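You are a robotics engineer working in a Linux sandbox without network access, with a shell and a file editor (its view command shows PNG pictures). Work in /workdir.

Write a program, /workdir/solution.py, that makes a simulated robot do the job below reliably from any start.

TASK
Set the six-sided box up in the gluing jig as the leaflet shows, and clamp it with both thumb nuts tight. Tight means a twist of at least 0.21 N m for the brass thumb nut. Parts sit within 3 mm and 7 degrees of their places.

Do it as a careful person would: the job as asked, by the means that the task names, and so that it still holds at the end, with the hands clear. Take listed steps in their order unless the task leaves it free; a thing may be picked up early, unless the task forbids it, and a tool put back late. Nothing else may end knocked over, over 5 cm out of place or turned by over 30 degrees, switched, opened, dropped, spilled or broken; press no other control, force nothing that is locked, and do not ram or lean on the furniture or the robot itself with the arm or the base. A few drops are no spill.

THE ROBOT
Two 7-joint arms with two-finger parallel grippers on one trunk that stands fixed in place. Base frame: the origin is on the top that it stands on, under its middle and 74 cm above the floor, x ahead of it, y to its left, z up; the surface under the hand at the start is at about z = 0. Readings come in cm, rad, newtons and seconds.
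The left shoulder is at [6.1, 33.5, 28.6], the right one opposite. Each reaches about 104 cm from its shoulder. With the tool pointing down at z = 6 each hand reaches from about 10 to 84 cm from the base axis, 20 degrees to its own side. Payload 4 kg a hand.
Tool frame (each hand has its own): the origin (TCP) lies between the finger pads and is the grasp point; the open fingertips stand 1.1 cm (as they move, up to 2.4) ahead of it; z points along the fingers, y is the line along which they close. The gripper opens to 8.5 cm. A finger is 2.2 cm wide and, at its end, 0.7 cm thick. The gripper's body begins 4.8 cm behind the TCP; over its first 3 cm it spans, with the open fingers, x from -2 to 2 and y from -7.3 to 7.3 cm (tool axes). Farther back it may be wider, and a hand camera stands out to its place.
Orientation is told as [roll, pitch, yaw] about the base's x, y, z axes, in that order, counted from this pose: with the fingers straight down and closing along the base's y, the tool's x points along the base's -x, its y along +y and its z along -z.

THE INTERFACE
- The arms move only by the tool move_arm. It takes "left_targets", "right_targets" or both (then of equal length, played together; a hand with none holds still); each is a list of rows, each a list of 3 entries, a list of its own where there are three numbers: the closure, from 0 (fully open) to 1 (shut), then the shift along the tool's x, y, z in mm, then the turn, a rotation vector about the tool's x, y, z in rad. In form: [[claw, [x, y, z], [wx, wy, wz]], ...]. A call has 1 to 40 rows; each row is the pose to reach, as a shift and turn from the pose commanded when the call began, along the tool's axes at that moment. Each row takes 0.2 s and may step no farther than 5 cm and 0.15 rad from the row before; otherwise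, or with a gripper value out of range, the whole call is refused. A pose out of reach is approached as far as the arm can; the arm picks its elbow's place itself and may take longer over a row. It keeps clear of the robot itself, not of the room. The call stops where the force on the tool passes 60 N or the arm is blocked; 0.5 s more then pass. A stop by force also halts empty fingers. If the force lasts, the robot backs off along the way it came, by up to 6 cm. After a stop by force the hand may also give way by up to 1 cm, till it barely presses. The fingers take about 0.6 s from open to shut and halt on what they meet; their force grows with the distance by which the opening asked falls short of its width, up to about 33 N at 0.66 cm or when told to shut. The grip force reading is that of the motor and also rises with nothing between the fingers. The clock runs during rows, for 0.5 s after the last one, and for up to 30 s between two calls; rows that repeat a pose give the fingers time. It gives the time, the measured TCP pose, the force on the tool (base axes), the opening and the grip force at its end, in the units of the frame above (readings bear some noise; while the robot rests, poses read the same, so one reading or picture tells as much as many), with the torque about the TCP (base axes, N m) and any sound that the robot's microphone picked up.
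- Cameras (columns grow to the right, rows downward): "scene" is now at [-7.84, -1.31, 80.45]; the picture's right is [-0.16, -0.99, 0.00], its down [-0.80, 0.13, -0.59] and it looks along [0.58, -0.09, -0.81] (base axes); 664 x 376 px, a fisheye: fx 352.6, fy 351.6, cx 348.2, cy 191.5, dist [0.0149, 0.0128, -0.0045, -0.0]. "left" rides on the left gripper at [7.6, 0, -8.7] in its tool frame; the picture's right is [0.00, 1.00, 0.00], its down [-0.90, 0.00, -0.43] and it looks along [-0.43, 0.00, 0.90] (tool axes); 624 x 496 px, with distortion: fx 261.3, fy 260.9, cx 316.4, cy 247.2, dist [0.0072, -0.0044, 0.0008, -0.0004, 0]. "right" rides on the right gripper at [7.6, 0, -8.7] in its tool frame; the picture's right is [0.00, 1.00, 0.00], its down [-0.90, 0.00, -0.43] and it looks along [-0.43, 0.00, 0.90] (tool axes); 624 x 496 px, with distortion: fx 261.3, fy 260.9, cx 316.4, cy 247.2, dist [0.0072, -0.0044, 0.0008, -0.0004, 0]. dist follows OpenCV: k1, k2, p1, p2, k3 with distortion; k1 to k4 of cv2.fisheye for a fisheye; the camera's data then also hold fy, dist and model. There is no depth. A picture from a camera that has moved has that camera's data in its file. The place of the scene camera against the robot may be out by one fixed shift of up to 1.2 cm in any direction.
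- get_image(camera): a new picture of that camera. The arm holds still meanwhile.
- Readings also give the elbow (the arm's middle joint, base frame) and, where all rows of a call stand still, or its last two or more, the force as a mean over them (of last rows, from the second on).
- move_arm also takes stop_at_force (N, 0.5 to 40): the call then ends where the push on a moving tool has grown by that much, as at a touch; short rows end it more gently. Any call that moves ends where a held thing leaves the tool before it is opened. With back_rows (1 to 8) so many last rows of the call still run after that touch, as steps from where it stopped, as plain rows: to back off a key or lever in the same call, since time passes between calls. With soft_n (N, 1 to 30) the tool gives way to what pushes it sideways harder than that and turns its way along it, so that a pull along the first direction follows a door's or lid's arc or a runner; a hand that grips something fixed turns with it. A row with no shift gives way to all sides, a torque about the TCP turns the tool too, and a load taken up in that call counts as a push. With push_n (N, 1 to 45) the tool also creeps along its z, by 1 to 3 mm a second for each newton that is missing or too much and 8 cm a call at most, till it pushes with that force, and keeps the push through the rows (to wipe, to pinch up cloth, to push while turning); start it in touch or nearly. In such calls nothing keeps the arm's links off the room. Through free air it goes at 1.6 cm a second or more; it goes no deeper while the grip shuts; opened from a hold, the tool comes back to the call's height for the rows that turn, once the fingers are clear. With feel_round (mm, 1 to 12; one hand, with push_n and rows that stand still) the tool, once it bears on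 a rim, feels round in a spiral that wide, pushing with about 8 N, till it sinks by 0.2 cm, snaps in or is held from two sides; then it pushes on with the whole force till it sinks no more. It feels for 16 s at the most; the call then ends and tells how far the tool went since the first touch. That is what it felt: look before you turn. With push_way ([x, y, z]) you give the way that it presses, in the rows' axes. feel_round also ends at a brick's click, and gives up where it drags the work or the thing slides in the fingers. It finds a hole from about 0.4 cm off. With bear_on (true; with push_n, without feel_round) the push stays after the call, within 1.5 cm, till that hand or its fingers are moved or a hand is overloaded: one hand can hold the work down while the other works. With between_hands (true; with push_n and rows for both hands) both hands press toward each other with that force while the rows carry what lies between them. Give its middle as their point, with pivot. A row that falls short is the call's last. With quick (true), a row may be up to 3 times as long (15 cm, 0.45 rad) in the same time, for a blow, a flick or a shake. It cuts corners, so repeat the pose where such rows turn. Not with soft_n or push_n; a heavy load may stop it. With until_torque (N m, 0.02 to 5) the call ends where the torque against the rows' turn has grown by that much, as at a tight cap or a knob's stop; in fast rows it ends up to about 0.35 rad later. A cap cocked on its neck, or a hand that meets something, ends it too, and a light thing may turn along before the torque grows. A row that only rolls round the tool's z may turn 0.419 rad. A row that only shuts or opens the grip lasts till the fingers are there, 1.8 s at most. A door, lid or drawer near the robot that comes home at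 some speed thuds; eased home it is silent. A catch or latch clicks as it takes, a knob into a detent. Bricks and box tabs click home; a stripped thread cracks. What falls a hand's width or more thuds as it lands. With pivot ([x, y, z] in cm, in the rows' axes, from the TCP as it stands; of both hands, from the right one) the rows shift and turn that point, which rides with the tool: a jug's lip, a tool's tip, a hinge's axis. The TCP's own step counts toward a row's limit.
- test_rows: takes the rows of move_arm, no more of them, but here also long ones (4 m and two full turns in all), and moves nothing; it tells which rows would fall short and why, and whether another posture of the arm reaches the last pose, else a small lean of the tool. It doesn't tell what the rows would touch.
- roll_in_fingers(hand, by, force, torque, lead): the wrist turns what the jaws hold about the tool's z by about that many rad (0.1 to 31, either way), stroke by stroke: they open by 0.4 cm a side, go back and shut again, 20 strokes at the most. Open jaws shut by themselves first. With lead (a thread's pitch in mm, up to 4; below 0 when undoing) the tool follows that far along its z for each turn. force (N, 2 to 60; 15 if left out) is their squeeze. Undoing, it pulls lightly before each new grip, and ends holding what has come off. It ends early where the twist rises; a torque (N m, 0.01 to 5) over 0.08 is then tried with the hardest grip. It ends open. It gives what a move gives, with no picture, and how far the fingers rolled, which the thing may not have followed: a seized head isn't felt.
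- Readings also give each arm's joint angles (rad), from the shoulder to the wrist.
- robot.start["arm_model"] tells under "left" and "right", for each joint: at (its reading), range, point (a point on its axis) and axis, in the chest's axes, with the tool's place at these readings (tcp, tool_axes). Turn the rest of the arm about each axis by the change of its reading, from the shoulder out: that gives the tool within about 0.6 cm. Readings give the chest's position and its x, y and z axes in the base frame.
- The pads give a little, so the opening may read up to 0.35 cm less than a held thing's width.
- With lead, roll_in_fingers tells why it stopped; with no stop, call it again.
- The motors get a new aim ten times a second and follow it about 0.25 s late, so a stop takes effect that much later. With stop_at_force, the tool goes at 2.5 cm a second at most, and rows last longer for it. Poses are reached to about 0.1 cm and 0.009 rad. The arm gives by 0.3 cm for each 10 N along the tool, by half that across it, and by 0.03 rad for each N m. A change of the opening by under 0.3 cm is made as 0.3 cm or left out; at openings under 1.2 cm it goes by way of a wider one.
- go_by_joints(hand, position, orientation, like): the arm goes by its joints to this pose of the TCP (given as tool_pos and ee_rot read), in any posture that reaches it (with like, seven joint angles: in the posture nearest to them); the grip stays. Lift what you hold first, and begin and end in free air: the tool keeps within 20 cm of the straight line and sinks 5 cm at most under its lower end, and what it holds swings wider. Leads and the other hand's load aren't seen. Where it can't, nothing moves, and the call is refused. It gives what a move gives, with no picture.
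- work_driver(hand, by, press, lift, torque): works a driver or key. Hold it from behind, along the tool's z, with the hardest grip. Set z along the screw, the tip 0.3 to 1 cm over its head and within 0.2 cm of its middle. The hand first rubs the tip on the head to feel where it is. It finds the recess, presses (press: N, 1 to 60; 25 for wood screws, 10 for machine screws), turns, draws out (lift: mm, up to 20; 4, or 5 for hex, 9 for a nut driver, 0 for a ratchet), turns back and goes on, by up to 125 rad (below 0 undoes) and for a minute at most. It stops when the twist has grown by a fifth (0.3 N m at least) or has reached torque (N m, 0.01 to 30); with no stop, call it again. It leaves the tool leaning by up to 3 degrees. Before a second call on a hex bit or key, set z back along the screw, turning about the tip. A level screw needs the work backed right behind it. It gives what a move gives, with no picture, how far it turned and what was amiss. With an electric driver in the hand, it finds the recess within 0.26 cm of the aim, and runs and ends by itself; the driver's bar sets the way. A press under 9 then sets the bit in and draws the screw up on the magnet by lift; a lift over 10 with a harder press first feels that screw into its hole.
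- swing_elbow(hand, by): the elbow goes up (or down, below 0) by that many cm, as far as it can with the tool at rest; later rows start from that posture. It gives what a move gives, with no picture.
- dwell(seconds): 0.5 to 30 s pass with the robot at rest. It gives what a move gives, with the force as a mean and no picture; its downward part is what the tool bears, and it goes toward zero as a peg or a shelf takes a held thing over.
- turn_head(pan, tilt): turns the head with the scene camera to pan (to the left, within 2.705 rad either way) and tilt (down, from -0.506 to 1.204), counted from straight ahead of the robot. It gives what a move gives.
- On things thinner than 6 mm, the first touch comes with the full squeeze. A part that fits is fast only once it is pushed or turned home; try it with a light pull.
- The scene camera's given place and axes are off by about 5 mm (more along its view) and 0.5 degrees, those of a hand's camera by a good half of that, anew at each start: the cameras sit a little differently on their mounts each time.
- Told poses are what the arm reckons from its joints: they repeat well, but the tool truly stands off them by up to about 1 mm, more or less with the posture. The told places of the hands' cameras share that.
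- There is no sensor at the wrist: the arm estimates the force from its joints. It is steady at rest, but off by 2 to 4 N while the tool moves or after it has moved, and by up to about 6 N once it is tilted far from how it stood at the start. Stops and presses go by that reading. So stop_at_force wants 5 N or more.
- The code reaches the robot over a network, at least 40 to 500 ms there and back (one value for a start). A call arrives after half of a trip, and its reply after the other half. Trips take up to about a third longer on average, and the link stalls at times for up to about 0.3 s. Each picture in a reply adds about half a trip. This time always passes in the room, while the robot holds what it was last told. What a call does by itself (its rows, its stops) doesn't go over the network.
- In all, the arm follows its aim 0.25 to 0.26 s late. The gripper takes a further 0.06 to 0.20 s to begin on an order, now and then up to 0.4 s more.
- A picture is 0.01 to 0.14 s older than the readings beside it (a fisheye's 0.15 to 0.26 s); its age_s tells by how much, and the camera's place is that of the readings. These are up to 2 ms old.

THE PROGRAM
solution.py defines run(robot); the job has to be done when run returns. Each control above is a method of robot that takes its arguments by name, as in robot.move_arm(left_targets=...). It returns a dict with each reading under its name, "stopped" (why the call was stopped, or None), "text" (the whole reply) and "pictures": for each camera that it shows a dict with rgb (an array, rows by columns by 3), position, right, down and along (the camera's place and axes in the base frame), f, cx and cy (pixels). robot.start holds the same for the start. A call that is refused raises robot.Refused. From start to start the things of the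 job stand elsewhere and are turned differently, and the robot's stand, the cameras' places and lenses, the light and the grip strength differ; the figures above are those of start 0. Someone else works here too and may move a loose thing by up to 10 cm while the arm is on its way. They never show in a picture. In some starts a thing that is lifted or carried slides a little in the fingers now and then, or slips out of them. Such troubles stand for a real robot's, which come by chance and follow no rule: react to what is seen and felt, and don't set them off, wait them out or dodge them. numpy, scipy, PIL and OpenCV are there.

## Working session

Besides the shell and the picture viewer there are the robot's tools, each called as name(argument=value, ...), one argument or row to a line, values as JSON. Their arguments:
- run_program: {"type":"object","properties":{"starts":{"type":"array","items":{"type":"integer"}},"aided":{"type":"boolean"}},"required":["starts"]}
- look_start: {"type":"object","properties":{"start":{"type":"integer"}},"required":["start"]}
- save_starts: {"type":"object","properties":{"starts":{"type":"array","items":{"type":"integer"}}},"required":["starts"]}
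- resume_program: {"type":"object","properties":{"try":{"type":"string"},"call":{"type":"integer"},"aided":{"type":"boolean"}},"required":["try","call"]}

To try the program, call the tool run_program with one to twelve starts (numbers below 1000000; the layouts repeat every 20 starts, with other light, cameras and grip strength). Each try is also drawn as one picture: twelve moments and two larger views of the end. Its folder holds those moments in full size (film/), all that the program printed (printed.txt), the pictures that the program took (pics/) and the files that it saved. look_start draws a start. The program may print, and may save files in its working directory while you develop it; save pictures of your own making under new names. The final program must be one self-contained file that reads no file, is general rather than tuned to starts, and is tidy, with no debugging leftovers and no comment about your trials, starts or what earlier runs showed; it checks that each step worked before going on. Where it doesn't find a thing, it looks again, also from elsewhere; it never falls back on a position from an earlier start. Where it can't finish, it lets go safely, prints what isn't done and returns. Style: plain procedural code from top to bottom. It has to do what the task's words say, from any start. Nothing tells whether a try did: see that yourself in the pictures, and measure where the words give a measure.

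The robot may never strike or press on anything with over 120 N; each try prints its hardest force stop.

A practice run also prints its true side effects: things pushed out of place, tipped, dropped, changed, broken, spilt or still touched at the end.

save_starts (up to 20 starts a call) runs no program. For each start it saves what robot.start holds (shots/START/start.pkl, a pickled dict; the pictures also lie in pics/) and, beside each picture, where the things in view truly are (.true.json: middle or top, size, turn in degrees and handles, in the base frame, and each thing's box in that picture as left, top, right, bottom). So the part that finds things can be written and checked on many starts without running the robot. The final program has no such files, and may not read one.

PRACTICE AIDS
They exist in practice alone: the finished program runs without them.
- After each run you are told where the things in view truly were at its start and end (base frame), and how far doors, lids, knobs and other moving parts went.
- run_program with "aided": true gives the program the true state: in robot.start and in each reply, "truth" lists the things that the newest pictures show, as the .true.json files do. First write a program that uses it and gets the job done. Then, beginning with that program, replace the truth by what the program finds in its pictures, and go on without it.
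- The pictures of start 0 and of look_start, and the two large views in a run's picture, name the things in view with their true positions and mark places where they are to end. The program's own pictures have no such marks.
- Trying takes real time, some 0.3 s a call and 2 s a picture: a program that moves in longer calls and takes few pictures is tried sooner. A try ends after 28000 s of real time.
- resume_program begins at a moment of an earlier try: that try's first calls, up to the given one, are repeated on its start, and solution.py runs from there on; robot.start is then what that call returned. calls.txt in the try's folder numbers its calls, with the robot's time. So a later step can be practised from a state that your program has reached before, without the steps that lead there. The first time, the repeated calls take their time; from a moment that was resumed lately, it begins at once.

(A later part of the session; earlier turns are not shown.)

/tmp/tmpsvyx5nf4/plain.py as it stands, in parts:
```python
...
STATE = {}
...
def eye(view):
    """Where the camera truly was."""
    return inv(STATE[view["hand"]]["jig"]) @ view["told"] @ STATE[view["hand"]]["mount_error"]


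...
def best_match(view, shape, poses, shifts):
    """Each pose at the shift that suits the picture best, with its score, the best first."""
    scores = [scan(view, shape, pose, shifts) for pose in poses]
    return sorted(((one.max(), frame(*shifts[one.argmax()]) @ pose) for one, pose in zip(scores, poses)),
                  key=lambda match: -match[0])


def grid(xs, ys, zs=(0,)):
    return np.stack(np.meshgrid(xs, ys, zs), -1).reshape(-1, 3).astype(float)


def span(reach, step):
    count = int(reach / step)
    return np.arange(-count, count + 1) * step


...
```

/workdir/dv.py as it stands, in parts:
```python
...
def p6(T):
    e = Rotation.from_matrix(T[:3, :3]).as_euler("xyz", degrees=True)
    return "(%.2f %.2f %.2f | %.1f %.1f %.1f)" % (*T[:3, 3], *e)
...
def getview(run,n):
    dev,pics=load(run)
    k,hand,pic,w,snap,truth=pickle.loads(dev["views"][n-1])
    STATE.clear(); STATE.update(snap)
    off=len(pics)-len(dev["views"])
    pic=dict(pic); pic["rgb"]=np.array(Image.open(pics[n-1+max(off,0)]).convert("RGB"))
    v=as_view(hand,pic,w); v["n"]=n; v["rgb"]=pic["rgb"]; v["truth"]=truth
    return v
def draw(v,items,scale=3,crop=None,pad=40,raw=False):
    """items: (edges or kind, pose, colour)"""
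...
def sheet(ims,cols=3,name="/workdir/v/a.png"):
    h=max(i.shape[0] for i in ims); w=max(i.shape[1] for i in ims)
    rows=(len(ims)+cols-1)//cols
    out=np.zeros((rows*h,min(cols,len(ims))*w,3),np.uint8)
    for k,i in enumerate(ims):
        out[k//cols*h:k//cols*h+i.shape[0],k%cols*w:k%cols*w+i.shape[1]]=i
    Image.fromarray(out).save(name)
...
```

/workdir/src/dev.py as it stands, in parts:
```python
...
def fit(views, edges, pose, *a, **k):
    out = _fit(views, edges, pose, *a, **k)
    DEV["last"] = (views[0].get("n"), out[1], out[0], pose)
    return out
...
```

```bash
cd /workdir && cat src/e_move.py
```

```text
# ---------------------------------------------------------------- choosing a grip

def grip_at(point, heading, lean, depth, width, cost=0.0):
    """A way to hold a part: the tool's pose in the part's frame, with the point that deep between the fingertips."""
    return {"tool": tool_at(*point, heading, lean) @ frame(z=depth - fingertip(width)), "width": width,
            "cost": cost + abs(lean) / 20}


def low_grip(x, heading, lean, width, foot, cost=0.0):
    """A grip whose lowest finger corner stands at a given height."""
    return grip_at((x, 0, foot + 1.1 * abs(np.sin(np.radians(lean)))), heading, lean, 0, width, cost)


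LEANS = (0, 10, -10, 20, -20, 30, -30, 40, -40, 48, -48)
# The grips with which a part can be set in the jig.
GRIPS = {
    "wall": [low_grip(x, heading, lean, 0.3, foot, abs(x) / 3 + 4 * (foot - 2.2))
             for x in (0, -1.4, 1.4) for heading in (0, 180) for lean in LEANS[:7] for foot in (2.2, 2.6)],
    "block": [grip_at((-0.45, 0, 4.5), heading, lean, 0.9, 2.6) for heading in (0, 180) for lean in LEANS[:9]],
    "board": [dict(one, tool=frame(z=0.15, yaw=side, roll=-90) @ one["tool"], cost=one["cost"] + abs(side) / 30)
              for one in (grip_at((0, 0, 4.5), heading, lean, 1.0, 0.3, abs(lean) / 5)
                          for heading in (0, 180) for lean in LEANS[:5]) for side in (0, 60, -60)],
    "pad": [low_grip(0, heading, lean, 3.55, 1.2) for heading in range(0, 360, 30) for lean in LEANS[:5]],
    "bar": [low_grip(x, heading, lean, 2.6, 0.25, abs(x) / 1.5)
            for x in (0, -1.5, 1.5, -3, 3) for heading in (0, 180) for lean in LEANS[:7]],
    "nut": [low_grip(0, heading, 0, 2.9, 0.35) for heading in range(0, 360, 30)],
}
# Further grips, good enough to move a part to another place on the bench.
SHIFTING_GRIPS = {
    "block": [grip_at((-0.5, 0, 4.3), heading, lean, 1.2, width, cost) for lean in LEANS
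              for heading, width, cost in ((0, 2.6, 0), (180, 2.6, 0), (90, 2.8, 0.5), (270, 2.8, 0.5))]
    + [dict(one, tool=inv(stand) @ one["tool"]) for stand, width in zip(LYING, (2.6, 2.8, 2.6))
       for one in (low_grip(x, heading, lean, width, 0.25, 0.5 + abs(x))
                   for x in (0, -1.2, 1.2) for heading in (0, 180) for lean in LEANS)],
    "pad": [low_grip(0, heading, lean, 3.55, 1.2) for heading in range(0, 360, 30) for lean in LEANS[:9]],
    "bar": [low_grip(x, heading, lean, 2.6, 0.25, abs(x) / 1.5)
            for x in (0, -2.5, 2.5, -5, 5) for heading in (0, 180) for lean in LEANS],
    "nut": [low_grip(0, heading, lean, 2.9, 0.3) for heading in range(0, 360, 30) for lean in LEANS],
}
SYMMETRIES = {
    "wall": [frame(), frame(yaw=180)],
    "block": [frame(), frame(z=5.5, roll=180)],
    "board": [frame(yaw=yaw) @ side for yaw in range(0, 360, 60) for side in (frame(), frame(z=0.3, roll=180))],
    "pad": [frame(yaw=yaw) for yaw in range(0, 360, 60)],
    "bar": [frame(), frame(yaw=180)],
    "nut": [frame(), frame(yaw=180)],
}
SPARE = 1.4         # how much wider than a part the fingers open around it
HOVER = 7.0         # how high over its grip the hand takes its last look


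def reach_cost(hand, pose, width, boxes):
    """What speaks against coming straight down to a pose, or None where it can't be done."""
    if pose[2, 2] > -0.55 or any(near(pose, one, 2, 15) for one in STATE[hand]["barred"]):
        return None
    low = posture(hand, pose)
    high = None if low is None else posture(hand, raised(pose, HOVER))
    if high is None or np.abs(low - high).max() > 0.7:
        return None
    rooms = [hand_room(raised(pose, lift), width + SPARE, boxes) for lift in (0, 1.5, 3, 5)]
    least = min(*rooms, hand_room(raised(pose, HOVER), 8.5, boxes), arm_room(hand, low), arm_room(hand, high))
    if least < 0.1 or arms_apart(hand, pose, low) < 1:
        return None
    return 6 * max(0, 0.9 - least) + 3 * max(0, abs(low[6]) - 2.3) + 0.05 * abs(low[6] - joints(hand)[6])


def plan(hand, parts, goals, grips):
    """The best part to take, the grip to take it with and the goal to bring it to, or None."""
    best, arrivals = None, {}
    for grip in sorted(grips, key=lambda one: one["cost"]):
        if best and grip["cost"] > best["cost"]:
            break
        for part in parts:
            pose = part @ grip["tool"]
            cost = None if abs(pose[2, 1]) > 0.3 else reach_cost(hand, pose, grip["width"], obstacles(without=part))
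            if cost is None:
                continue
            for number, goal in enumerate(goals):
                key = id(grip), number
                if key not in arrivals:
                    arrivals[key] = reach_cost(hand, goal @ grip["tool"], grip["width"], obstacles())
                if arrivals[key] is not None and (best is None or grip["cost"] + cost + arrivals[key] < best["cost"]):
                    best = {"cost": grip["cost"] + cost + arrivals[key], "hand": hand, "part": part, "grip": grip,
                            "goal": goal}
    return best


def free_places(hands, kind, stand):
    """Yields, place by place, the poses in which a part could rest free on the bench within the hands' easy reach."""
    places, boxes, strain = grid(np.arange(-20, 25, 4), np.arange(-52, 40, 4)), obstacles(), 0
    for hand in hands:
        away = places - moved(inv(STATE[hand]["jig"]), STATE["chest"] + STATE["model"][hand]["point"][1])
        strain = strain + np.abs(norm(away[:, :2], axis=1) - 42) + 0.3 * np.abs(away[:, 1])
    for place in places[np.argsort(strain)]:
        poses = [frame(*place, yaw=yaw) @ stand for yaw in range(0, 360, 30)]
        poses = [pose for pose in poses if distance(skin(placed(pose, BOXES[kind]), 1.5), boxes).min() > 2.5]
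        if poses:
            yield poses


def plan_shift(hand, kind, goals):
    """A way to move a part to a place from which it can be brought to one of the goals, or None.

    A fallen block is stood up by that move; where there is no room for this, it is first moved as it lies.
    """
    stages, uprights = [(frame(), STATE["loose"][kind], GRIPS[kind])], []
    for stand in LYING:
        parts = [part for part in STATE["loose"][kind] if lying(kind, part) and part[2, :3] @ stand[2, :3] > 0.7]
        stages += [(stand, parts, SHIFTING_GRIPS[kind])] if parts else []
    for stand, parts, next_grips in stages:
        for poses in itertools.islice(free_places({hand, HAND[kind]}, kind, stand), 6):
            handy = [pose for pose in poses if plan(HAND[kind], [pose], goals, next_grips)]
            if kind == "block" and not lying(kind, stand):
                handy = [pose @ turn for pose in handy for turn in SYMMETRIES[kind]]
                uprights = uprights or handy
            move = plan(hand, parts, handy, SHIFTING_GRIPS[kind])
            if move:
                return move
        goals = uprights
    return None


# ---------------------------------------------------------------- picking up and setting down

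def forget(kind, part):
    STATE["loose"][kind] = [one for one in STATE["loose"][kind] if one is not part]


def look_again(views, kind, part):
    """The pose of a loose part in close pictures, or None if it is no longer about there."""
    shifts, guesses, middle = grid(span(0.6, 0.1), span(0.6, 0.1)), [part], middle_of(kind, part)
    quarters = (0, 180, 90, 270) if kind == "block" and not lying(kind, part) else (0,)
    for quarter, turn in itertools.product(quarters, (0, -4, 4)):
        guess = frame(*middle, yaw=quarter + turn) @ frame(*-middle) @ part
        scores = sum(scan(view, kind, guess, shifts) for view in views)
        guesses.append(frame(*shifts[scores.argmax()]) @ guess)
    pose, support = max((fit_loose(views, kind, guess, obstacles(without=part)) for guess in guesses),
                        key=lambda one: one[1])
    return pose if support > 0.5 else None


def pick(hand, kind, part, grip):
    """Looks at a part from close by, grips it and lifts it. Tells whether it is in the hand."""
    above, views = raised(part @ grip["tool"], HOVER), []
    set_opening(hand, 8.5)
    if grip["width"] < 1 or lying(kind, part):
        facing = heading_of(above[:, 1])
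        if travel(hand, sighting(hand, middle_of(kind, part), 21, (facing, facing + 180), (10, 0, 20, -25, -40), 20)):
            views.append(look(hand))
    if not travel(hand, above):
        STATE[hand]["barred"].append(part @ grip["tool"])
        return False
    found = look_again(views + [look(hand)], kind, part)
    forget(kind, part)
    STATE["lost"] = part[:3, 3]
    if found is not None and gap(found, part)[1] > 45:
        STATE["loose"][kind].append(found)
    elif found is not None:
        load = {"kind": kind, "width": grip["width"], "origin": found}
        return take_hold(hand, found @ grip["tool"], dict(load, grip=inv(grip["tool"])))
    return False


def take_hold(hand, pose, load):
    """Comes straight down to a pose, grips what is there and lifts it. Tells whether it is in the hand."""
    set_opening(hand, load["width"] + SPARE)
    if slide(hand, raised(pose, HOVER - 2)) or slide(hand, pose, 0.5, stop_at_force=10):
        if not near(tool(hand), pose, 0.4, 2):
            slide(hand, raised(pose, HOVER))
            return False
        slide(hand, raised(tool(hand), 0.2))
    set_opening(hand, 0)
    offset = (inv(pose) @ tool(hand))[:3, 3] * [1, 0, 1]
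    STATE[hand]["load"] = dict(load, grip=frame(*-offset) @ load["grip"])
    if not still_held(hand):
        let_go(hand)
        return False
    slide(hand, raised(pose, 2), 0.7)
    slide(hand, raised(pose, HOVER))
    return still_held(hand)


def find_in_fingers(hand, view):
    """The held part's pose as a picture shows it, where it may have slid in the fingers, or None."""
    load, own = STATE[hand]["load"], view["hand"] == hand
    kind, at = load["kind"], tool_of(view) if own else tool(hand)
    pivot, expected, spin = at @ frame(z=1.5), at @ load["grip"], 3 if kind == "pad" else 0
    cover = [] if own else placed(at, swollen(fingers(0.3), 0.15))
    loose = 0.3, 0.05, 0.3, 0, 3, spin
    pose, support, _ = fit([view], kind, expected, (0.06, 0.04, 0.03, 0, 0.5, spin) if own else loose, cover, None, pivot)
    if support < 0.85 and not (own and load["width"] < 1):
        tilted, least = [pivot @ frame(pitch=tilt) @ inv(pivot) @ expected for tilt in span(24, 2)], support + 0.08
        for _, guess in best_match(view, kind, tilted, grid(span(1.2, 0.1), [0], span(1.6, 0.1)) @ at[:3, :3].T)[:3]:
            other, better, _ = fit([view], kind, guess, loose, cover, None, pivot)
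            if better > max(least, support):
                pose, support = other, better
    return pose if support > 0.5 else None


def measure_grip(hand, view):
    """Takes over the grip that a picture shows. The other hand's picture counts only for a plain slide."""
    load, pose = STATE[hand]["load"], find_in_fingers(hand, view)
    if pose is None:
        return False
    if view["hand"] == hand:
        load["grip"] = inv(tool_of(view)) @ pose
        return True
    grip = inv(tool(hand)) @ pose
    grip[1, 3] = load["grip"][1, 3]
    off = gap(grip, load["grip"])
    if off[0] > 0.25 or off[1] > 1.5:
        load["grip"] = grip
    return True


def jig_in(view):
    """Where a close picture shows the jig, which takes up the arm's small errors in this posture."""
    load = STATE[view["hand"]]["load"]
    cover = obstacles() + placed(tool_of(view) @ load["grip"], BOXES[load["kind"]])
    pose, support, _ = fit([view], "jig", np.eye(4), (0.1, 0.1, 0, 0, 0, 0.2), cover, reaches=(3, 2, 1.5))
    return pose if support > 0.5 else np.eye(4)


def holding(hand, part):
    """The tool's pose that brings the held part to a pose."""
    return part @ inv(STATE[hand]["load"]["grip"])


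def short_of(hand, goal):
    """How far the held part stands above its goal."""
    return tool(hand)[2, 3] - holding(hand, goal)[2, 3]


def let_go(hand, rise=HOVER):
    load, STATE[hand]["load"] = STATE[hand]["load"], None
    set_opening(hand, load["width"] + SPARE)
    slide(hand, raised(aim(hand), rise))


def feel_for_seat(hand, centre, half_turns, breadth):
    """Presses the held part lightly on what stopped it and rubs it round a spiral. Tells whether it sank."""
    start = aim(hand)
    slide(hand, raised(start, -0.2), 0.1)
    level = tool(hand)[2, 3]
    pressed = frame(*(centre - start)[:2, 3], min(-0.2, level - 0.22 - start[2, 3])) @ start
    along = np.cross(centre[:3, 1], (0, 0, 1))[:2], centre[:2, 1]
    for half_turn in half_turns:
        turns = np.linspace(half_turn, half_turn + 1, 5 + half_turn)[1:] - 0.5
        offsets = (0.06 + 0.035 * turns)[:, None] * np.c_[np.sin(np.pi * turns), breadth * np.cos(np.pi * turns)] @ along
        if play(hand, [frame(*offset) @ pressed for offset in offsets]):
            return False
        if tool(hand)[2, 3] < level - 0.12:
            slide(hand, frame(*(tool(hand) - aim(hand))[:2, 3]) @ aim(hand))
            return True
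    return False


def lower_into(hand, goal, outward, entry):
    """Brings the held part down beside its seat, in to the entry and then home. Tells whether it felt home."""
    thin, half_turns = STATE[hand]["load"]["width"] < 1, iter(range(10))
    above = holding(hand, raised(goal, entry + 0.3))
    beside = frame(*outward) @ above
    if slide(hand, raised(beside, 1.2), 1.0, stop_at_force=10) or \
            play(hand, line(aim(hand), beside, 0.4) + line(beside, above, 0.15), stop_at_force=10):
        return False
    for _ in range(7):
        before, here = short_of(hand, goal), aim(hand)
        depth = here[2, 3] - holding(hand, goal)[2, 3] + 0.12
        first = raised(here, -min(depth, 0.55))
        play(hand, line(here, first, 0.08) + line(first, raised(here, -depth), 0.16), stop_at_force=7 if thin else 10)
        short = short_of(hand, goal)
        if not still_held(hand):
            return False
        if short < 0.22 or before - 0.15 < short < max(0.35, 0.42 * entry):
            return True
        if short > min(before - 0.15, entry - 0.5) and not feel_for_seat(hand, above, half_turns, 0.5 if thin else 1):
            return False
    return False


def set_down(hand, goal):
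    """Carries the held part to a free place, lowers it till it rests and lets go. Tells whether that worked."""
    kind = STATE[hand]["load"]["kind"]
    if not travel(hand, holding(hand, raised(goal, 4))):
        return False
    measure_grip(hand, look(hand))
    lower_into(hand, goal, (0, 0), 1.4)
    if not still_held(hand):
        return False
    let_go(hand)
    STATE["loose"][kind].append(goal @ SYMMETRIES[kind][1] if goal[2, 2] < -0.8 else goal)
    return True


def empty_hands():
    """Puts back what a hand still holds, and notes where a part was lost that it holds no more."""
    for hand in OTHER:
        load = STATE[hand]["load"]
        if load and still_held(hand):
            slide(hand, raised(aim(hand), 3), 0.7)
            set_down(hand, load["origin"])
        if STATE[hand]["load"]:
            STATE["lost"] = tool(hand)[:3, 3]
            let_go(hand, 3)
```

```bash
cd /workdir && cat src/f_job.py && cat src/dev.py && cat build.sh dv.py ed.py lo.sh
```

```text
# ---------------------------------------------------------------- the leaflet's steps

# How far above its seat a part begins to enter it.
ENTRY = {"wall": 1.4, "block": 3.4, "pad": 0.7, "bar": 2.3, "nut": 0.3}
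LEAD, THREAD_START, TIGHT = 0.125, 0.8, 0.42
BOARD_SIDE, BOARD_SLOPE, BOARD_FOOT, BOARD_LIFT = 30, 52, 5.35, 0.3
SHOWN_AT = {"wall": 17.5, "board": 23}


def make_room(kind):
    """Parks the hand that is not at work; for a thin part, it goes where its camera sees over the jig from the side."""
    hand = OTHER[HAND[kind]]
    pose = sighting(hand, (0, 0, 15), 32, (90, 100, 110), (-30,), 38) if kind in SHOWN_AT else None
    if pose is None:
        park(hand)
    elif gap(tool(hand), pose)[0] > 1:
        park(HAND[kind])
        set_opening(hand, 8.5)
        travel(hand, pose)


def check_seat(view, kind, seat, within=0.42):
    """The part's pose if the picture shows it in its seat, else None."""
    slack = (0.2, 0.2, within * 0.4, 2, 2, 0 if kind == "nut" else 4)
    pose, support, _ = fit([view], kind, seat, slack, obstacles(without=seat), TINT[kind])
    off = norm(middle_of(kind, pose) - middle_of(kind, seat)), gap(pose, seat)[1]
    return pose if support > 0.5 and off[0] < within and off[1] < 6 else None


def confirm(kind, number, seat):
    """Looks from up to three places whether a part sits in its seat, and notes it if it does."""
    hand, facing, found = HAND[kind], heading_of(seat[:, 1]), None
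    set_opening(hand, 8.5)
    if kind not in SHOWN_AT:
        found = check_seat(look(hand), kind, seat)
    poses = [sighting(hand, middle_of(kind, seat), 23, facing + turn + np.array([0, 15, -15]), (-10, 5), 25)
             for turn in (0, 180, 40, 220)]
    for pose in sorted((pose for pose in poses if pose is not None), key=lambda pose: gap(tool(hand), pose)[1])[:3]:
        if found is None and travel(hand, pose):
            found = check_seat(look(hand), kind, seat)
    if found is not None:
        STATE["seated"][kind][number] = found
    return found is not None


def fetch(kind, goals):
    """Gets a loose part into the hand with a grip that suits one of the goals. Gives that goal, or None."""
    for _ in range(6):
        empty_hands()
        if missing(kind) > 0:
            search(kind)
        make_room(kind)
        move = plan(HAND[kind], STATE["loose"][kind], goals, GRIPS[kind])
        if move and pick(HAND[kind], kind, move["part"], move["grip"]):
            return move["goal"]
        if move is None:
            park(HAND[kind])
            if kind in SHIFTING_GRIPS:
                move = plan_shift(HAND[kind], kind, goals) or plan_shift(OTHER[HAND[kind]], kind, goals)
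            if move is None:
                STATE["loose"][kind] = []
                return None
            if pick(move["hand"], kind, move["part"], move["grip"]):
                set_down(move["hand"], move["goal"])
    return None


def hover_over(hand, goal, height):
    """Brings the held part over its goal and measures the grip. Gives where the jig shows from there, or None.

    The hand's own camera sees a thin part edge-on, so that is first held up with its face to the other camera.
    """
    kind, angles = STATE[hand]["load"]["kind"], posture(hand, holding(hand, goal))
    if kind in SHOWN_AT:
        poses = [tool_at(0, 0, SHOWN_AT[kind], heading) for heading in (0, 180)]
        if travel(hand, poses[with_wrist_at(hand, poses, 0 if angles is None else angles[6])]):
            measure_grip(hand, look(OTHER[hand]))
    if not travel(hand, holding(hand, raised(goal, height))):
        return None
    view = look(hand)
    measure_grip(hand, view)
    return jig_in(view)


def insert(hand, goal):
    """Measures the grip over the seat and lowers the held part in, several times if need be. Tells whether it is in."""
    kind = STATE[hand]["load"]["kind"]
    in_ring = kind in ("wall", "block")
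    outward = 0.45 * goal[:2, 3] / norm(goal[:2, 3]) if in_ring else np.zeros(2)
    for _ in range(3):
        jig = hover_over(hand, frame(*outward) @ goal, HOVER if in_ring else 5)
        if jig is None:
            return False
        if lower_into(hand, jig @ goal, outward, ENTRY[kind]) and (kind != "nut" or start_thread(hand)):
            return True
        slide(hand, raised(aim(hand), max(ENTRY[kind] + 2 - short_of(hand, goal), 1)), 0.7)
        if not still_held(hand):
            return False
    return False


def set_part(kind, number):
    """One try at bringing a loose part to a seat, where it is gripped again if it sits badly. Tells whether it sits."""
    hand, seat = HAND[kind], SEATS[kind][number]
    goal = fetch(kind, [seat @ turn for turn in SYMMETRIES[kind]])
    for _ in range(3):
        if goal is None or not insert(hand, goal):
            break
        pose, load = aim(hand), STATE[hand]["load"]
        let_go(hand)
        if confirm(kind, number, goal):
            return True
        STATE["lost"] = seat[:3, 3]
        if not (travel(hand, raised(pose, HOVER)) and take_hold(hand, pose, load)):
            break
    return False


def with_wrist_at(hand, poses, angle):
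    """Of several poses of the tool, the one that the last joint takes nearest to an angle."""
    postures = [posture(hand, pose) for pose in poses]
    return int(np.argmin([99 if angles is None else abs(angles[6] - angle) for angles in postures]))


def start_thread(hand):
    """Turns the held nut onto its thread under a light push. Tells whether it then stands a light pull."""
    start = aim(hand) @ STATE[hand]["load"]["grip"]
    turns = np.linspace(0, min(4.5, joints(hand)[6] + 2.4), 36)[1:]
    play(hand, [holding(hand, raised(start, -LEAD * turn / (2 * np.pi)) @ frame(yaw=-np.degrees(turn)))
                for turn in turns])
    here, level = aim(hand), tool(hand)[2, 3]
    play(hand, line(here, raised(here, 0.9), 0.08), stop_at_force=7)
    if tool(hand)[2, 3] > level + 0.45:
        return False
    slide(hand, raised(here, 0.1), 0.2)
    return True


def set_nut(number):
    """One try at starting a loose nut on its stud. Tells whether it is on the thread."""
    hand, seat = HAND["nut"], raised(SEATS["nut"][number], THREAD_START)
    if fetch("nut", [seat @ turn for turn in SYMMETRIES["nut"]]) is None:
        return False
    goals = [seat @ frame(yaw=yaw) for yaw in range(0, 360, 30)]
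    if not insert(hand, goals[with_wrist_at(hand, [holding(hand, goal) for goal in goals], 2)]):
        return False
    let_go(hand, 4)
    STATE["seated"]["nut"][number] = seat
    return True


def tighten(number):
    """Rolls a nut down its stud till the twist has risen twice running. Tells whether it is then tight on the bar."""
    hand, seat, grip = HAND["nut"], SEATS["nut"][number], GRIPS["nut"][0]
    poses = [seat @ frame(yaw=yaw) @ grip["tool"] for yaw in range(0, 360, 30)]
    pose, rises = poses[with_wrist_at(hand, poses, 1.2)], 0
    for _ in range(8):
        if not travel(hand, raised(pose, 5)):
            return False
        set_opening(hand, 8.5)
        found = check_seat(look(hand), "nut", STATE["seated"]["nut"][number], 0.6)
        if found is None:
            return False
        STATE["seated"]["nut"][number] = frame(*seat[:2, 3], found[2, 3])
        height = found[2, 3] - seat[2, 3]
        if rises >= 2:
            return height < 0.3
        set_opening(hand, grip["width"] + SPARE)
        if slide(hand, frame(*(found - seat)[:2, 3], max(height, 0.05)) @ pose, 0.5, stop_at_force=10):
            return False
        while rises < 2 and "twist" in (
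                command("roll_in_fingers", hand=hand, by=14, force=15, torque=TIGHT, lead=10 * LEAD) or ""):
            rises += 1
        STATE[hand]["aim"] = None
        set_opening(hand, grip["width"] + SPARE)
        slide(hand, raised(aim(hand), 4))
    return False


def lay_board():
    """Stands the board aslant on the far wall and lowers it like a lid on the lower finger."""
    hand = HAND["board"]
    start = frame(yaw=BOARD_SIDE) @ frame(-BOARD_FOOT, 0, WALL_TOP + BOARD_LIFT, pitch=-BOARD_SLOPE) @ frame(5.3, yaw=90)
    goal = fetch("board", [start @ turn for turn in SYMMETRIES["board"]])
    for _ in range(3):
        jig = None if goal is None else hover_over(hand, goal, 5)
        if jig is None:
            return False
        side = jig @ frame(yaw=BOARD_SIDE)
        wedged = holding(hand, jig @ goal)
        inside = frame(*side[:3, 0] * 0.6) @ wedged
        if not (slide(hand, raised(inside, 1.5), 0.5, stop_at_force=10) or slide(hand, inside, 0.2, stop_at_force=7)):
            slide(hand, wedged, 0.08, stop_at_force=7)
            break
        slide(hand, raised(aim(hand), 3), 0.7)
    else:
        return False
    STATE[hand]["load"], opening = None, 2.4
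    set_opening(hand, opening)
    pose, poses = aim(hand), []
    for share in np.linspace(0, 1, 36):
        slope = np.radians(np.interp(share, [0, 1], [BOARD_SLOPE - 6, 4.5]))
        edge = moved(side, (10.6 * np.cos(slope) - 5.2 - 0.13 * share, 0, WALL_TOP + 10.6 * np.sin(slope)))
        rest = (0, -np.sign(pose[2, 1]) * opening / 2, fingertip(opening) - 1.7 + 1.4 * share)
        poses.append(frame(*edge - moved(pose, rest)) @ pose)
    play(hand, line(pose, poses[0], 0.3) + poses, stop_at_force=10)
    slide(hand, frame(*side[:3, 0] * 1.5) @ aim(hand), 0.2)
    slide(hand, raised(aim(hand), HOVER))
    return True


def find_board(hand):
    """The pose of the board on the box, where it may lie askew on the blocks, or None."""
    views = []
    set_opening(hand, 8.5)
    for heading in (300, 180, 60, 240):
        pose = sighting(hand, (0, 0, 6), 23, heading + np.array([0, 20, -20]), (-10, 5), 25)
        if len(views) < 2 and travel(hand, pose):
            views.append(look(hand))
    guesses = [frame(yaw=way) @ frame(off, 0, z, pitch=-tilt) @ frame(yaw=turn - way) for way in range(0, 360, 30)
               for off, z, tilt in ((0.25, 6.1, 7), (0.9, 6.3, 17), (0.9, 6.7, 0)) for turn in (0, -10, 10, -20, 20)]
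    shifts = grid(span(0.6, 0.15), span(0.6, 0.15))
    guesses = SEATS["board"] + [pose for view in views for _, pose in best_match(view, "board", guesses, shifts)[:4]]
    pose, support, _ = max((fit(views, "board", guess, (0.3, 0.3, 0.3, 4, 4, 5), obstacles()) for guess in guesses),
                           key=lambda one: one[1])
    return pose if support > 0.6 else None


def nudge_board(hand, board, force):
    """Presses two fingertips on the board's raised side and rubs it to the middle, where it drops between the blocks."""
    way = heading_of(board[:2, 3] / 6 - board[:2, 2])
    point = board[:3, 3] + moved(frame(yaw=way), (3.4, 0, 0))
    height = board[2, 3] + 0.3 + 3.4 * norm(board[:2, 2])
    poses = [tool_at(*point[:2], height + fingertip(2.5), way + turn) for turn in (0, 180)]
    pose = poses[with_wrist_at(hand, poses, joints(hand)[6])]
    set_opening(hand, 2.5)
    if not travel(hand, raised(pose, 2)):
        return
    slide(hand, raised(pose, WALL_TOP - height), 0.15, stop_at_force=6)
    start = aim(hand)
    home = inv(frame(*board[:2, 3], yaw=(heading_of(board[:, 0]) + 30) % 60 - 30)) @ start
    round_it = [frame(*offset) @ home for offset in 0.22 * moved(frame(yaw=way + 180), np.c_[polygon(1, 16), [0] * 16])]
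    play(hand, [start] * 3 + line(start, round_it[0], 0.1, 1) + round_it + [home] * 2, push_n=force)
    STATE[hand]["aim"] = None
    slide(hand, raised(aim(hand), 4))


def set_board():
    """One try at bringing the board to its seat on the walls. Tells whether it lies flat there."""
    hand, seat = HAND["board"], SEATS["board"][0]
    if not lay_board():
        return False
    for force in (7, 14, 20, 26, 26):
        board = find_board(hand)
        if board is None:
            break
        if near(board, seat, 0.3, 3):
            STATE["seated"]["board"][0] = seat
            return True
        nudge_board(hand, board, force)
    return False


def set_up():
    """Finds the jig, calibrates both cameras on it and finds the parts. Tells whether the jig was found."""
    for hand in OTHER:
        pose = tool_at(32, 36 if hand == "left" else -36, 33, 180)
        jump(hand, pose, posture(hand, pose))
    jig = find_jig("left")
    if jig is None:
        return False
    for hand in OTHER:
        STATE[hand]["jig"] = jig
    STATE["fixed"] = JIG_BOXES + ROOM_BOXES + placed(frame(16), LEAFLET_BOXES)
    if not (calibrate("left") and park("left") and calibrate("right")):
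        return False
    STATE["fixed"] = JIG_BOXES + ROOM_BOXES + find_leaflet("right")
    for hand in ("right", "left"):
        survey(hand, [kind for kind in SEATS if HAND[kind] == hand])
    return True


def work():
    """Does the leaflet's steps in their order. Tells which one could not be done, or None."""
    if not set_up():
        return "finding the jig"
    for kind in SEATS:
        for number in range(len(SEATS[kind])):
            tries = (set_board() if kind == "board" else set_nut(number) if kind == "nut" else set_part(kind, number)
                     for _ in range(4))
            if not any(tries):
                return f"setting {kind} {number + 1} in its place"
    for number in (0, 1, 0):
        if not (tighten(number) or tighten(number)):
            return f"tightening nut {number + 1}"
    return None


def run(robot):
    begin(robot)
    undone = work()
    empty_hands()
    for hand in OTHER:
        park(hand)
    print(f"Not done: {undone} and the steps after it." if undone else "The box is set up and both nuts are tight.")


# ---- dev only
import pickle, time, os
np.set_printoptions(precision=2, suppress=True, linewidth=200)
DEV = {"calls": 0, "log": [], "npic": 0, "t0": time.process_time(), "truth": {}}
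def _p6(T):
    e = Rotation.from_matrix(T[:3, :3]).as_euler("xyz", degrees=True)
    return "(%.2f %.2f %.2f | %.1f %.1f %.1f)" % (*T[:3, 3], *e)
def _say(*a):
    with open("log.txt", "a") as f: print("[%d %.0fs]" % (DEV["calls"], STATE["reading"]["time"]), *a, file=f)
def _snap():
    return {k: v for k, v in STATE.items() if k != "robot"}
def _wrap(name, show):
    inner = globals()[name]
    def outer(*a, **k):
        out = inner(*a, **k)
        text = show(out, *a, **k)
        if text: _say(name, text)
        return out
    globals()[name] = outer
def _truth(r):
    for t in r.get("truth") or []:
        pass
    if r.get("truth"): DEV["truth"] = r["truth"]
_command = command
def command(control, **arguments):
    out = _command(control, **arguments)
    if not (out or "").startswith("refused"): DEV["calls"] += 1
    r = STATE["reading"]
    h = arguments.get("hand") or ("left" if "left_targets" in arguments else "right")
    DEV["log"].append((DEV["calls"], control, {k: v for k, v in arguments.items() if "targets" not in k}, r["time"], h, _p6(tool(h)), r[h + "_force"], r[h + "_width"], np.round(r[h + "_joint angles"], 2).tolist(), out))
    extra = [l for l in r["text"].split("\n") if l != out and not l.startswith(("time", "left_", "right_", "chest", "head", "left joints", "right joints", "truth"))]
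    if out or extra: _say(control, h, _p6(tool(h)), r[h + "_force"], r[h + "_ft_torque"], r[h + "_width"], (out or "").replace("stopped in ", "").replace("the force on the tool changed by as much as was asked", "touch")[:60], extra or "")
    return out
def look(hand):
    r = STATE["robot"].get_image(camera=hand)
    DEV["calls"] += 1; DEV["npic"] += 1
    _truth(r)
    v = as_view(hand, r["pictures"][hand], reading(hand, "width"))
    v["n"] = DEV["npic"]
    for h in OTHER:
        if STATE[h]["load"] and r.get("truth"):
            k = STATE[h]["load"]["kind"]
            at = STATE[h]["jig"] @ tool(h) @ STATE[h]["load"]["grip"]
            mid = middle_of(k, at)
            t = min(r["truth"], key=lambda t: norm(np.array(t["centre"]) - mid))
            _say("TRUE held", t["name"], "off in part axes", (np.array(t["centre"]) - mid) @ at[:3, :3], "tilt", t["tilt"], "yaw", t["yaw"], "believed", _p6(at))
    pic = {k: x for k, x in r["pictures"][hand].items() if k != "rgb"}
    DEV.setdefault("views", []).append(pickle.dumps((v["n"], hand, pic, reading(hand, "width"), _snap(), r.get("truth"))))
    return v
_fit = fit
def fit(views, edges, pose, *a, **k):
    out = _fit(views, edges, pose, *a, **k)
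    DEV["last"] = (views[0].get("n"), out[1], out[0], pose)
    return out
def _last(): return "pic %s support %.2f at %s" % (DEV["last"][0], DEV["last"][1], _p6(DEV["last"][2]))
_wrap("find_jig", lambda o, h: _last())
_wrap("find_leaflet", lambda o, h: _last())
_wrap("calibrate", lambda o, h: "%s %s %s jig %s mount %s" % (h, o, _last(), _p6(STATE[h]["jig"]), _p6(STATE[h]["mount_error"])))
_wrap("spot", lambda o, v, kind, *a: "pic %s %s %s" % (v[-1].get("n"), kind, " ".join(_p6(p) for p in o)) if o else "")
_wrap("plan_shift", lambda o, h, kind, *a: "%s %s cost %.1f goal %s" % (kind, o["hand"], o["cost"], _p6(o["goal"])) if o else kind + " NONE")
_wrap("work", lambda o: "RESULT %s" % o)
_wrap("feel_for_seat", lambda o, h, c, *a: "%s at %s" % (o, (inv(c) @ tool(h))[:3, 3]))
_wrap("insert", lambda o, h, g: "%s" % o)
_wrap("set_down", lambda o, h, g: "%s" % o)
_wrap("tighten", lambda o, n: "%s" % o)
_wrap("look_again", lambda o, v, kind, part: "%s %s -> %s moved %.2f %.1f" % (kind, _last(), _p6(o), *gap(part, o)) if o is not None else "NONE " + _last())
_wrap("pick", lambda o, h, kind, part, grip: "%s %s %s width %.2f part %s grip %s" % (h, kind, o, reading(h, "width"), _p6(part), _p6(grip["tool"] @ DOWN)))
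_wrap("travel", lambda o, h, p: "" if o or p is None else "FAILED %s to %s" % (h, _p6(p)))
_wrap("lower_into", lambda o, h, goal, *a: "%s off %s force %s" % (o, _p6(inv(goal) @ tool(h) @ STATE[h]["load"]["grip"]), reading(h, "force")))
_wrap("start_thread", lambda o, h: "%s %s %s" % (o, _p6(tool(h)), reading(h, "force")))
_wrap("check_seat", lambda o, v, kind, seat, *a: "%s %s %s off %s" % (kind, o is not None, _last(), _p6(inv(seat) @ DEV["last"][2])))
_measure = measure_grip
def measure_grip(hand, view):
    before = STATE[hand]["load"]["grip"]
    out = _measure(hand, view)
    _say("measure_grip", view["hand"], out, "pic", view.get("n"), "support %.2f" % DEV["last"][1], "change in part frame", _p6(inv(before) @ STATE[hand]["load"]["grip"]))
    return out
def _trueboard():
    t = [t for t in DEV["truth"] or [] if t["name"].startswith("six")]
    return "TRUE %s %s %s" % (moved(inv(STATE["left"]["jig"]), t[0]["centre"]), t[0]["tilt"], t[0]["yaw"]) if t else ""
_wrap("find_board", lambda o, h: "%s %s" % (_p6(o) if o is not None else None, _trueboard()))
_wrap("nudge_board", lambda o, h, *b: "%s" % (DEV["log"][-2][5:7],))
_wrap("jig_in", lambda o, v: _last())
def _marked(name):
    inner = globals()[name]
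    def outer(*a):
        DEV.setdefault("marks", {})[DEV["calls"]] = pickle.dumps(_snap())
        _say("MARK", name, *[x for x in a if isinstance(x, (str, int))])
        return inner(*a)
    globals()[name] = outer
for _n in ("set_part", "set_nut", "set_board", "tighten", "search"): _marked(_n)
RESUME = None
def _resume(robot):
    import glob
    marks = pickle.load(open("/workdir/runs/%s/dev.pkl" % RESUME[0], "rb"))["marks"]
    STATE.clear(); STATE.update(pickle.loads(marks[RESUME[1]]), robot=robot)
    DEV["calls"] = RESUME[1]
    for h in OTHER: STATE[h].setdefault("barred", [])
_run = run
def run(robot):
    global begin, set_up
    if RESUME:
        begin, set_up = _resume, lambda: True
    try:
        _run(robot)
    finally:
        _say("cpu %.0f" % (time.process_time() - DEV["t0"]))
        pickle.dump({k: DEV.get(k) for k in ("log", "views", "marks")}, open("dev.pkl", "wb"))
def from_view(robot, run, n):
    import glob
    dev = pickle.load(open(glob.glob("/workdir/runs/%03d_*/dev.pkl" % run)[0], "rb"))
    STATE.clear(); STATE.update(pickle.loads(dev["views"][n-1])[4], robot=robot)
def _dump():
    pickle.dump({k: DEV.get(k) for k in ("log", "views", "marks")}, open("dev.pkl", "wb"))
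for _n, _k in (("set_part", None), ("set_nut", "nut"), ("set_board", "board")):
    def _skipping(inner, fixed):
        def outer(*a):
            kind = fixed or a[0]; number = a[-1] if a else 0
            return number in STATE["seated"][kind] or inner(*a)
        return outer
    globals()[_n] = _skipping(globals()[_n], _k)
#!/bin/sh
# build.sh            plain
# build.sh dev [run call]
cd /workdir/src; cat [a-h]_*.py > ../solution.py
if [ -n "$1" ]; then cat dev.py >> ../solution.py; fi
if [ -n "$3" ]; then echo "RESUME = (\"$2\", $3)" >> ../solution.py; fi
if [ -n "$4" ]; then cat $4 >> ../solution.py; fi
cd ..; python3 -m py_compile solution.py
import pickle, glob, sys, os, json
import numpy as np, cv2
from PIL import Image
import importlib.util
src = "".join(open(f).read() for f in sorted(glob.glob("/workdir/src/[a-h]_*.py")))
import tempfile; _d=tempfile.mkdtemp(); open(_d+"/plain.py","w").write(src)
sys.path.insert(0,_d)
import plain as S
from plain import *
np.set_printoptions(precision=2, suppress=True, linewidth=200)
def p6(T):
    e = Rotation.from_matrix(T[:3, :3]).as_euler("xyz", degrees=True)
    return "(%.2f %.2f %.2f | %.1f %.1f %.1f)" % (*T[:3, 3], *e)
def P(x,y,z,r,p,w): return frame(x,y,z,w,p,r)
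_cache={}
def rundir(run):
    return sorted(glob.glob("/workdir/runs/%03d_*"%run))[0] if isinstance(run,int) else run
def load(run):
    if run not in _cache:
        d=rundir(run)
        dev=pickle.load(open(d+"/dev.pkl","rb"))
        pics=[f for f in sorted(glob.glob(d+"/pics/*.png"), key=lambda f:int(os.path.basename(f).split("_")[0])) if not os.path.basename(f).startswith("000")]
        _cache[run]=(dev,pics)
    return _cache[run]
def getview(run,n):
    dev,pics=load(run)
    k,hand,pic,w,snap,truth=pickle.loads(dev["views"][n-1])
    STATE.clear(); STATE.update(snap)
    off=len(pics)-len(dev["views"])
    pic=dict(pic); pic["rgb"]=np.array(Image.open(pics[n-1+max(off,0)]).convert("RGB"))
    v=as_view(hand,pic,w); v["n"]=n; v["rgb"]=pic["rgb"]; v["truth"]=truth
    return v
def draw(v,items,scale=3,crop=None,pad=40,raw=False):
    """items: (edges or kind, pose, colour)"""
    im=cv2.resize(v["rgb"],None,fx=scale,fy=scale,interpolation=cv2.INTER_CUBIC)
    allp=[]
    for e,pose,c in items:
        e=EDGES[e] if isinstance(e,str) else e
        rows=turned(inv(eye(v))@pose,e)
        px,ac,shown=in_sight(v,rows[:,:3],rows); shown&=~hidden(np.zeros(3),rows[:,:3],v["fingers"])
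        allp.append(px)
        if not raw:
            for p in px[shown]:
                cv2.circle(im,(int((p[0]+.5)*scale),int((p[1]+.5)*scale)),1,c,-1)
    if crop is None and allp:
        a=np.vstack(allp); lo=np.maximum(a.min(0)-pad,0); hi=np.minimum(a.max(0)+pad,v["rgb"].shape[1::-1])
        crop=(*lo,*hi)
    if crop is not None and crop!="all":
        x0,y0,x1,y1=[int(c*scale) for c in crop]; im=im[y0:y1,x0:x1]
    im=np.ascontiguousarray(im)
    cv2.putText(im,str(v["n"]),(4,16),0,0.6,(255,255,0),2)
    return im
def sheet(ims,cols=3,name="/workdir/v/a.png"):
    h=max(i.shape[0] for i in ims); w=max(i.shape[1] for i in ims)
    rows=(len(ims)+cols-1)//cols
    out=np.zeros((rows*h,min(cols,len(ims))*w,3),np.uint8)
    for k,i in enumerate(ims):
        out[k//cols*h:k//cols*h+i.shape[0],k%cols*w:k%cols*w+i.shape[1]]=i
    Image.fromarray(out).save(name)
G,R,B=(0,255,0),(255,0,255),(0,200,255)
def getmark(run,call):
    dev,_=load(run); STATE.clear(); STATE.update(pickle.loads(dev["marks"][call]))
def setlog(run,call):
    """put the arms as they stood after a call"""
    dev,_=load(run); r=STATE["reading"]=dict(STATE["reading"])
    for c,control,args,t,h,pose,force,w,j,out in dev["log"]:
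        if c<=call:
            T=P(*[float(x) for x in pose.strip("()").replace("|","").split()]); told=STATE[h]["jig"]@T
            r[h+'_tool_pos']=told[:3,3]; r[h+'_ee_rot']=Rotation.from_matrix((told@DOWN)[:3,:3]).as_euler('xyz'); r[h+'_joint angles']=j; r[h+"_width"]=w; STATE[h]['aim']=None
def sub(path, old, new, cnt=1):
    s=open("/workdir/src/"+path).read()
    assert old in s, (path, old)
    open("/workdir/src/"+path,"w").write(s.replace(old,new,cnt))
#!/bin/sh
# lo.sh run_start from to [exclude]
awk -v a=$2 -v b=$3 '{n=substr($1,2)+0; if(n>=a&&n<=b)print}' runs/$1/log.txt | grep -vE "jig_in|${4:-XXXX}" | sed 's/change in part frame/chg/; s/off in part axes/off/; s/small wall board/wall/; s/red corner block/block/; s/ believed.*//; s/ [0-9]*s\]/]/; s/move_arm/mv/; s/(\(left\|right\) hand): //; s/support/sup/; s/\. The.*//; s/-0\.0\b/0/g; s/\b0\.0\b/0/g' | cut -c1-165
```

```bash
cd /workdir && cat runs/029_start45/log.txt | cut -c1-220 && cat > x.py <<'E'
from dv import *
ims=[]
shifts = grid(span(2.4, 0.12), span(2.4, 0.12))
for n in range(1,7):
    try: v=getview("runs/029_start45",n)
    except Exception as e: print(e); break
    if n==1:
        ims.append(draw(v,[],scale=1,crop="all")); continue
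    sc, guess = best_match(v, "jig", [np.eye(4)], shifts)[0]
    jig, support, _ = fit([v], "jig", guess, (0.5, 0.5, 0.5, 0.5, 0.5, 1.5))
    print(n, sc, p6(guess), p6(jig), support)
    ims.append(draw(v,[("jig",jig,G)],scale=1,crop="all"))
print(p6(STATE["left"]["jig"]), [t for t in v["truth"] if "jig" in t["name"]])
sheet(ims)
E
python3 x.py
```

```text
[4 19s] find_jig pic 1 support 0.96 at (36.91 8.83 -0.75 | 0.1 0.0 -0.3)
[14 50s] calibrate left False pic 6 support 0.42 at (-0.01 0.03 -0.35 | -0.5 0.4 0.0) jig (36.91 8.83 0.00 | 0.0 0.0 -0.3) mount (0.00 0.00 0.00 | 0.0 0.0 0.0)
[14 50s] work RESULT finding the jig
[15 58s] cpu 2
2 0.5777661305947621 (0.00 0.00 0.00 | 0.0 0.0 0.0) (0.06 -0.03 -0.33 | -0.5 -0.8 0.1) 0.5729166666666666
3 0.6561522784865419 (0.00 0.24 0.00 | 0.0 0.0 0.0) (0.03 0.52 -0.64 | -0.2 0.0 -0.0) 0.9010416666666666
4 0.5670848453754123 (0.24 0.00 0.00 | 0.0 0.0 0.0) (0.19 0.04 -0.36 | -0.3 1.0 -0.1) 0.5602094240837696
5 0.6237599751675551 (0.12 -0.12 0.00 | 0.0 0.0 0.0) (0.19 -0.21 -0.65 | 0.1 -0.1 0.1) 0.9058823529411765
6 0.5552709608669226 (0.00 0.00 0.00 | 0.0 0.0 0.0) (-0.01 0.03 -0.35 | -0.5 0.4 0.0) 0.42408376963350786
(36.91 8.83 0.00 | 0.0 0.0 -0.3) []
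```

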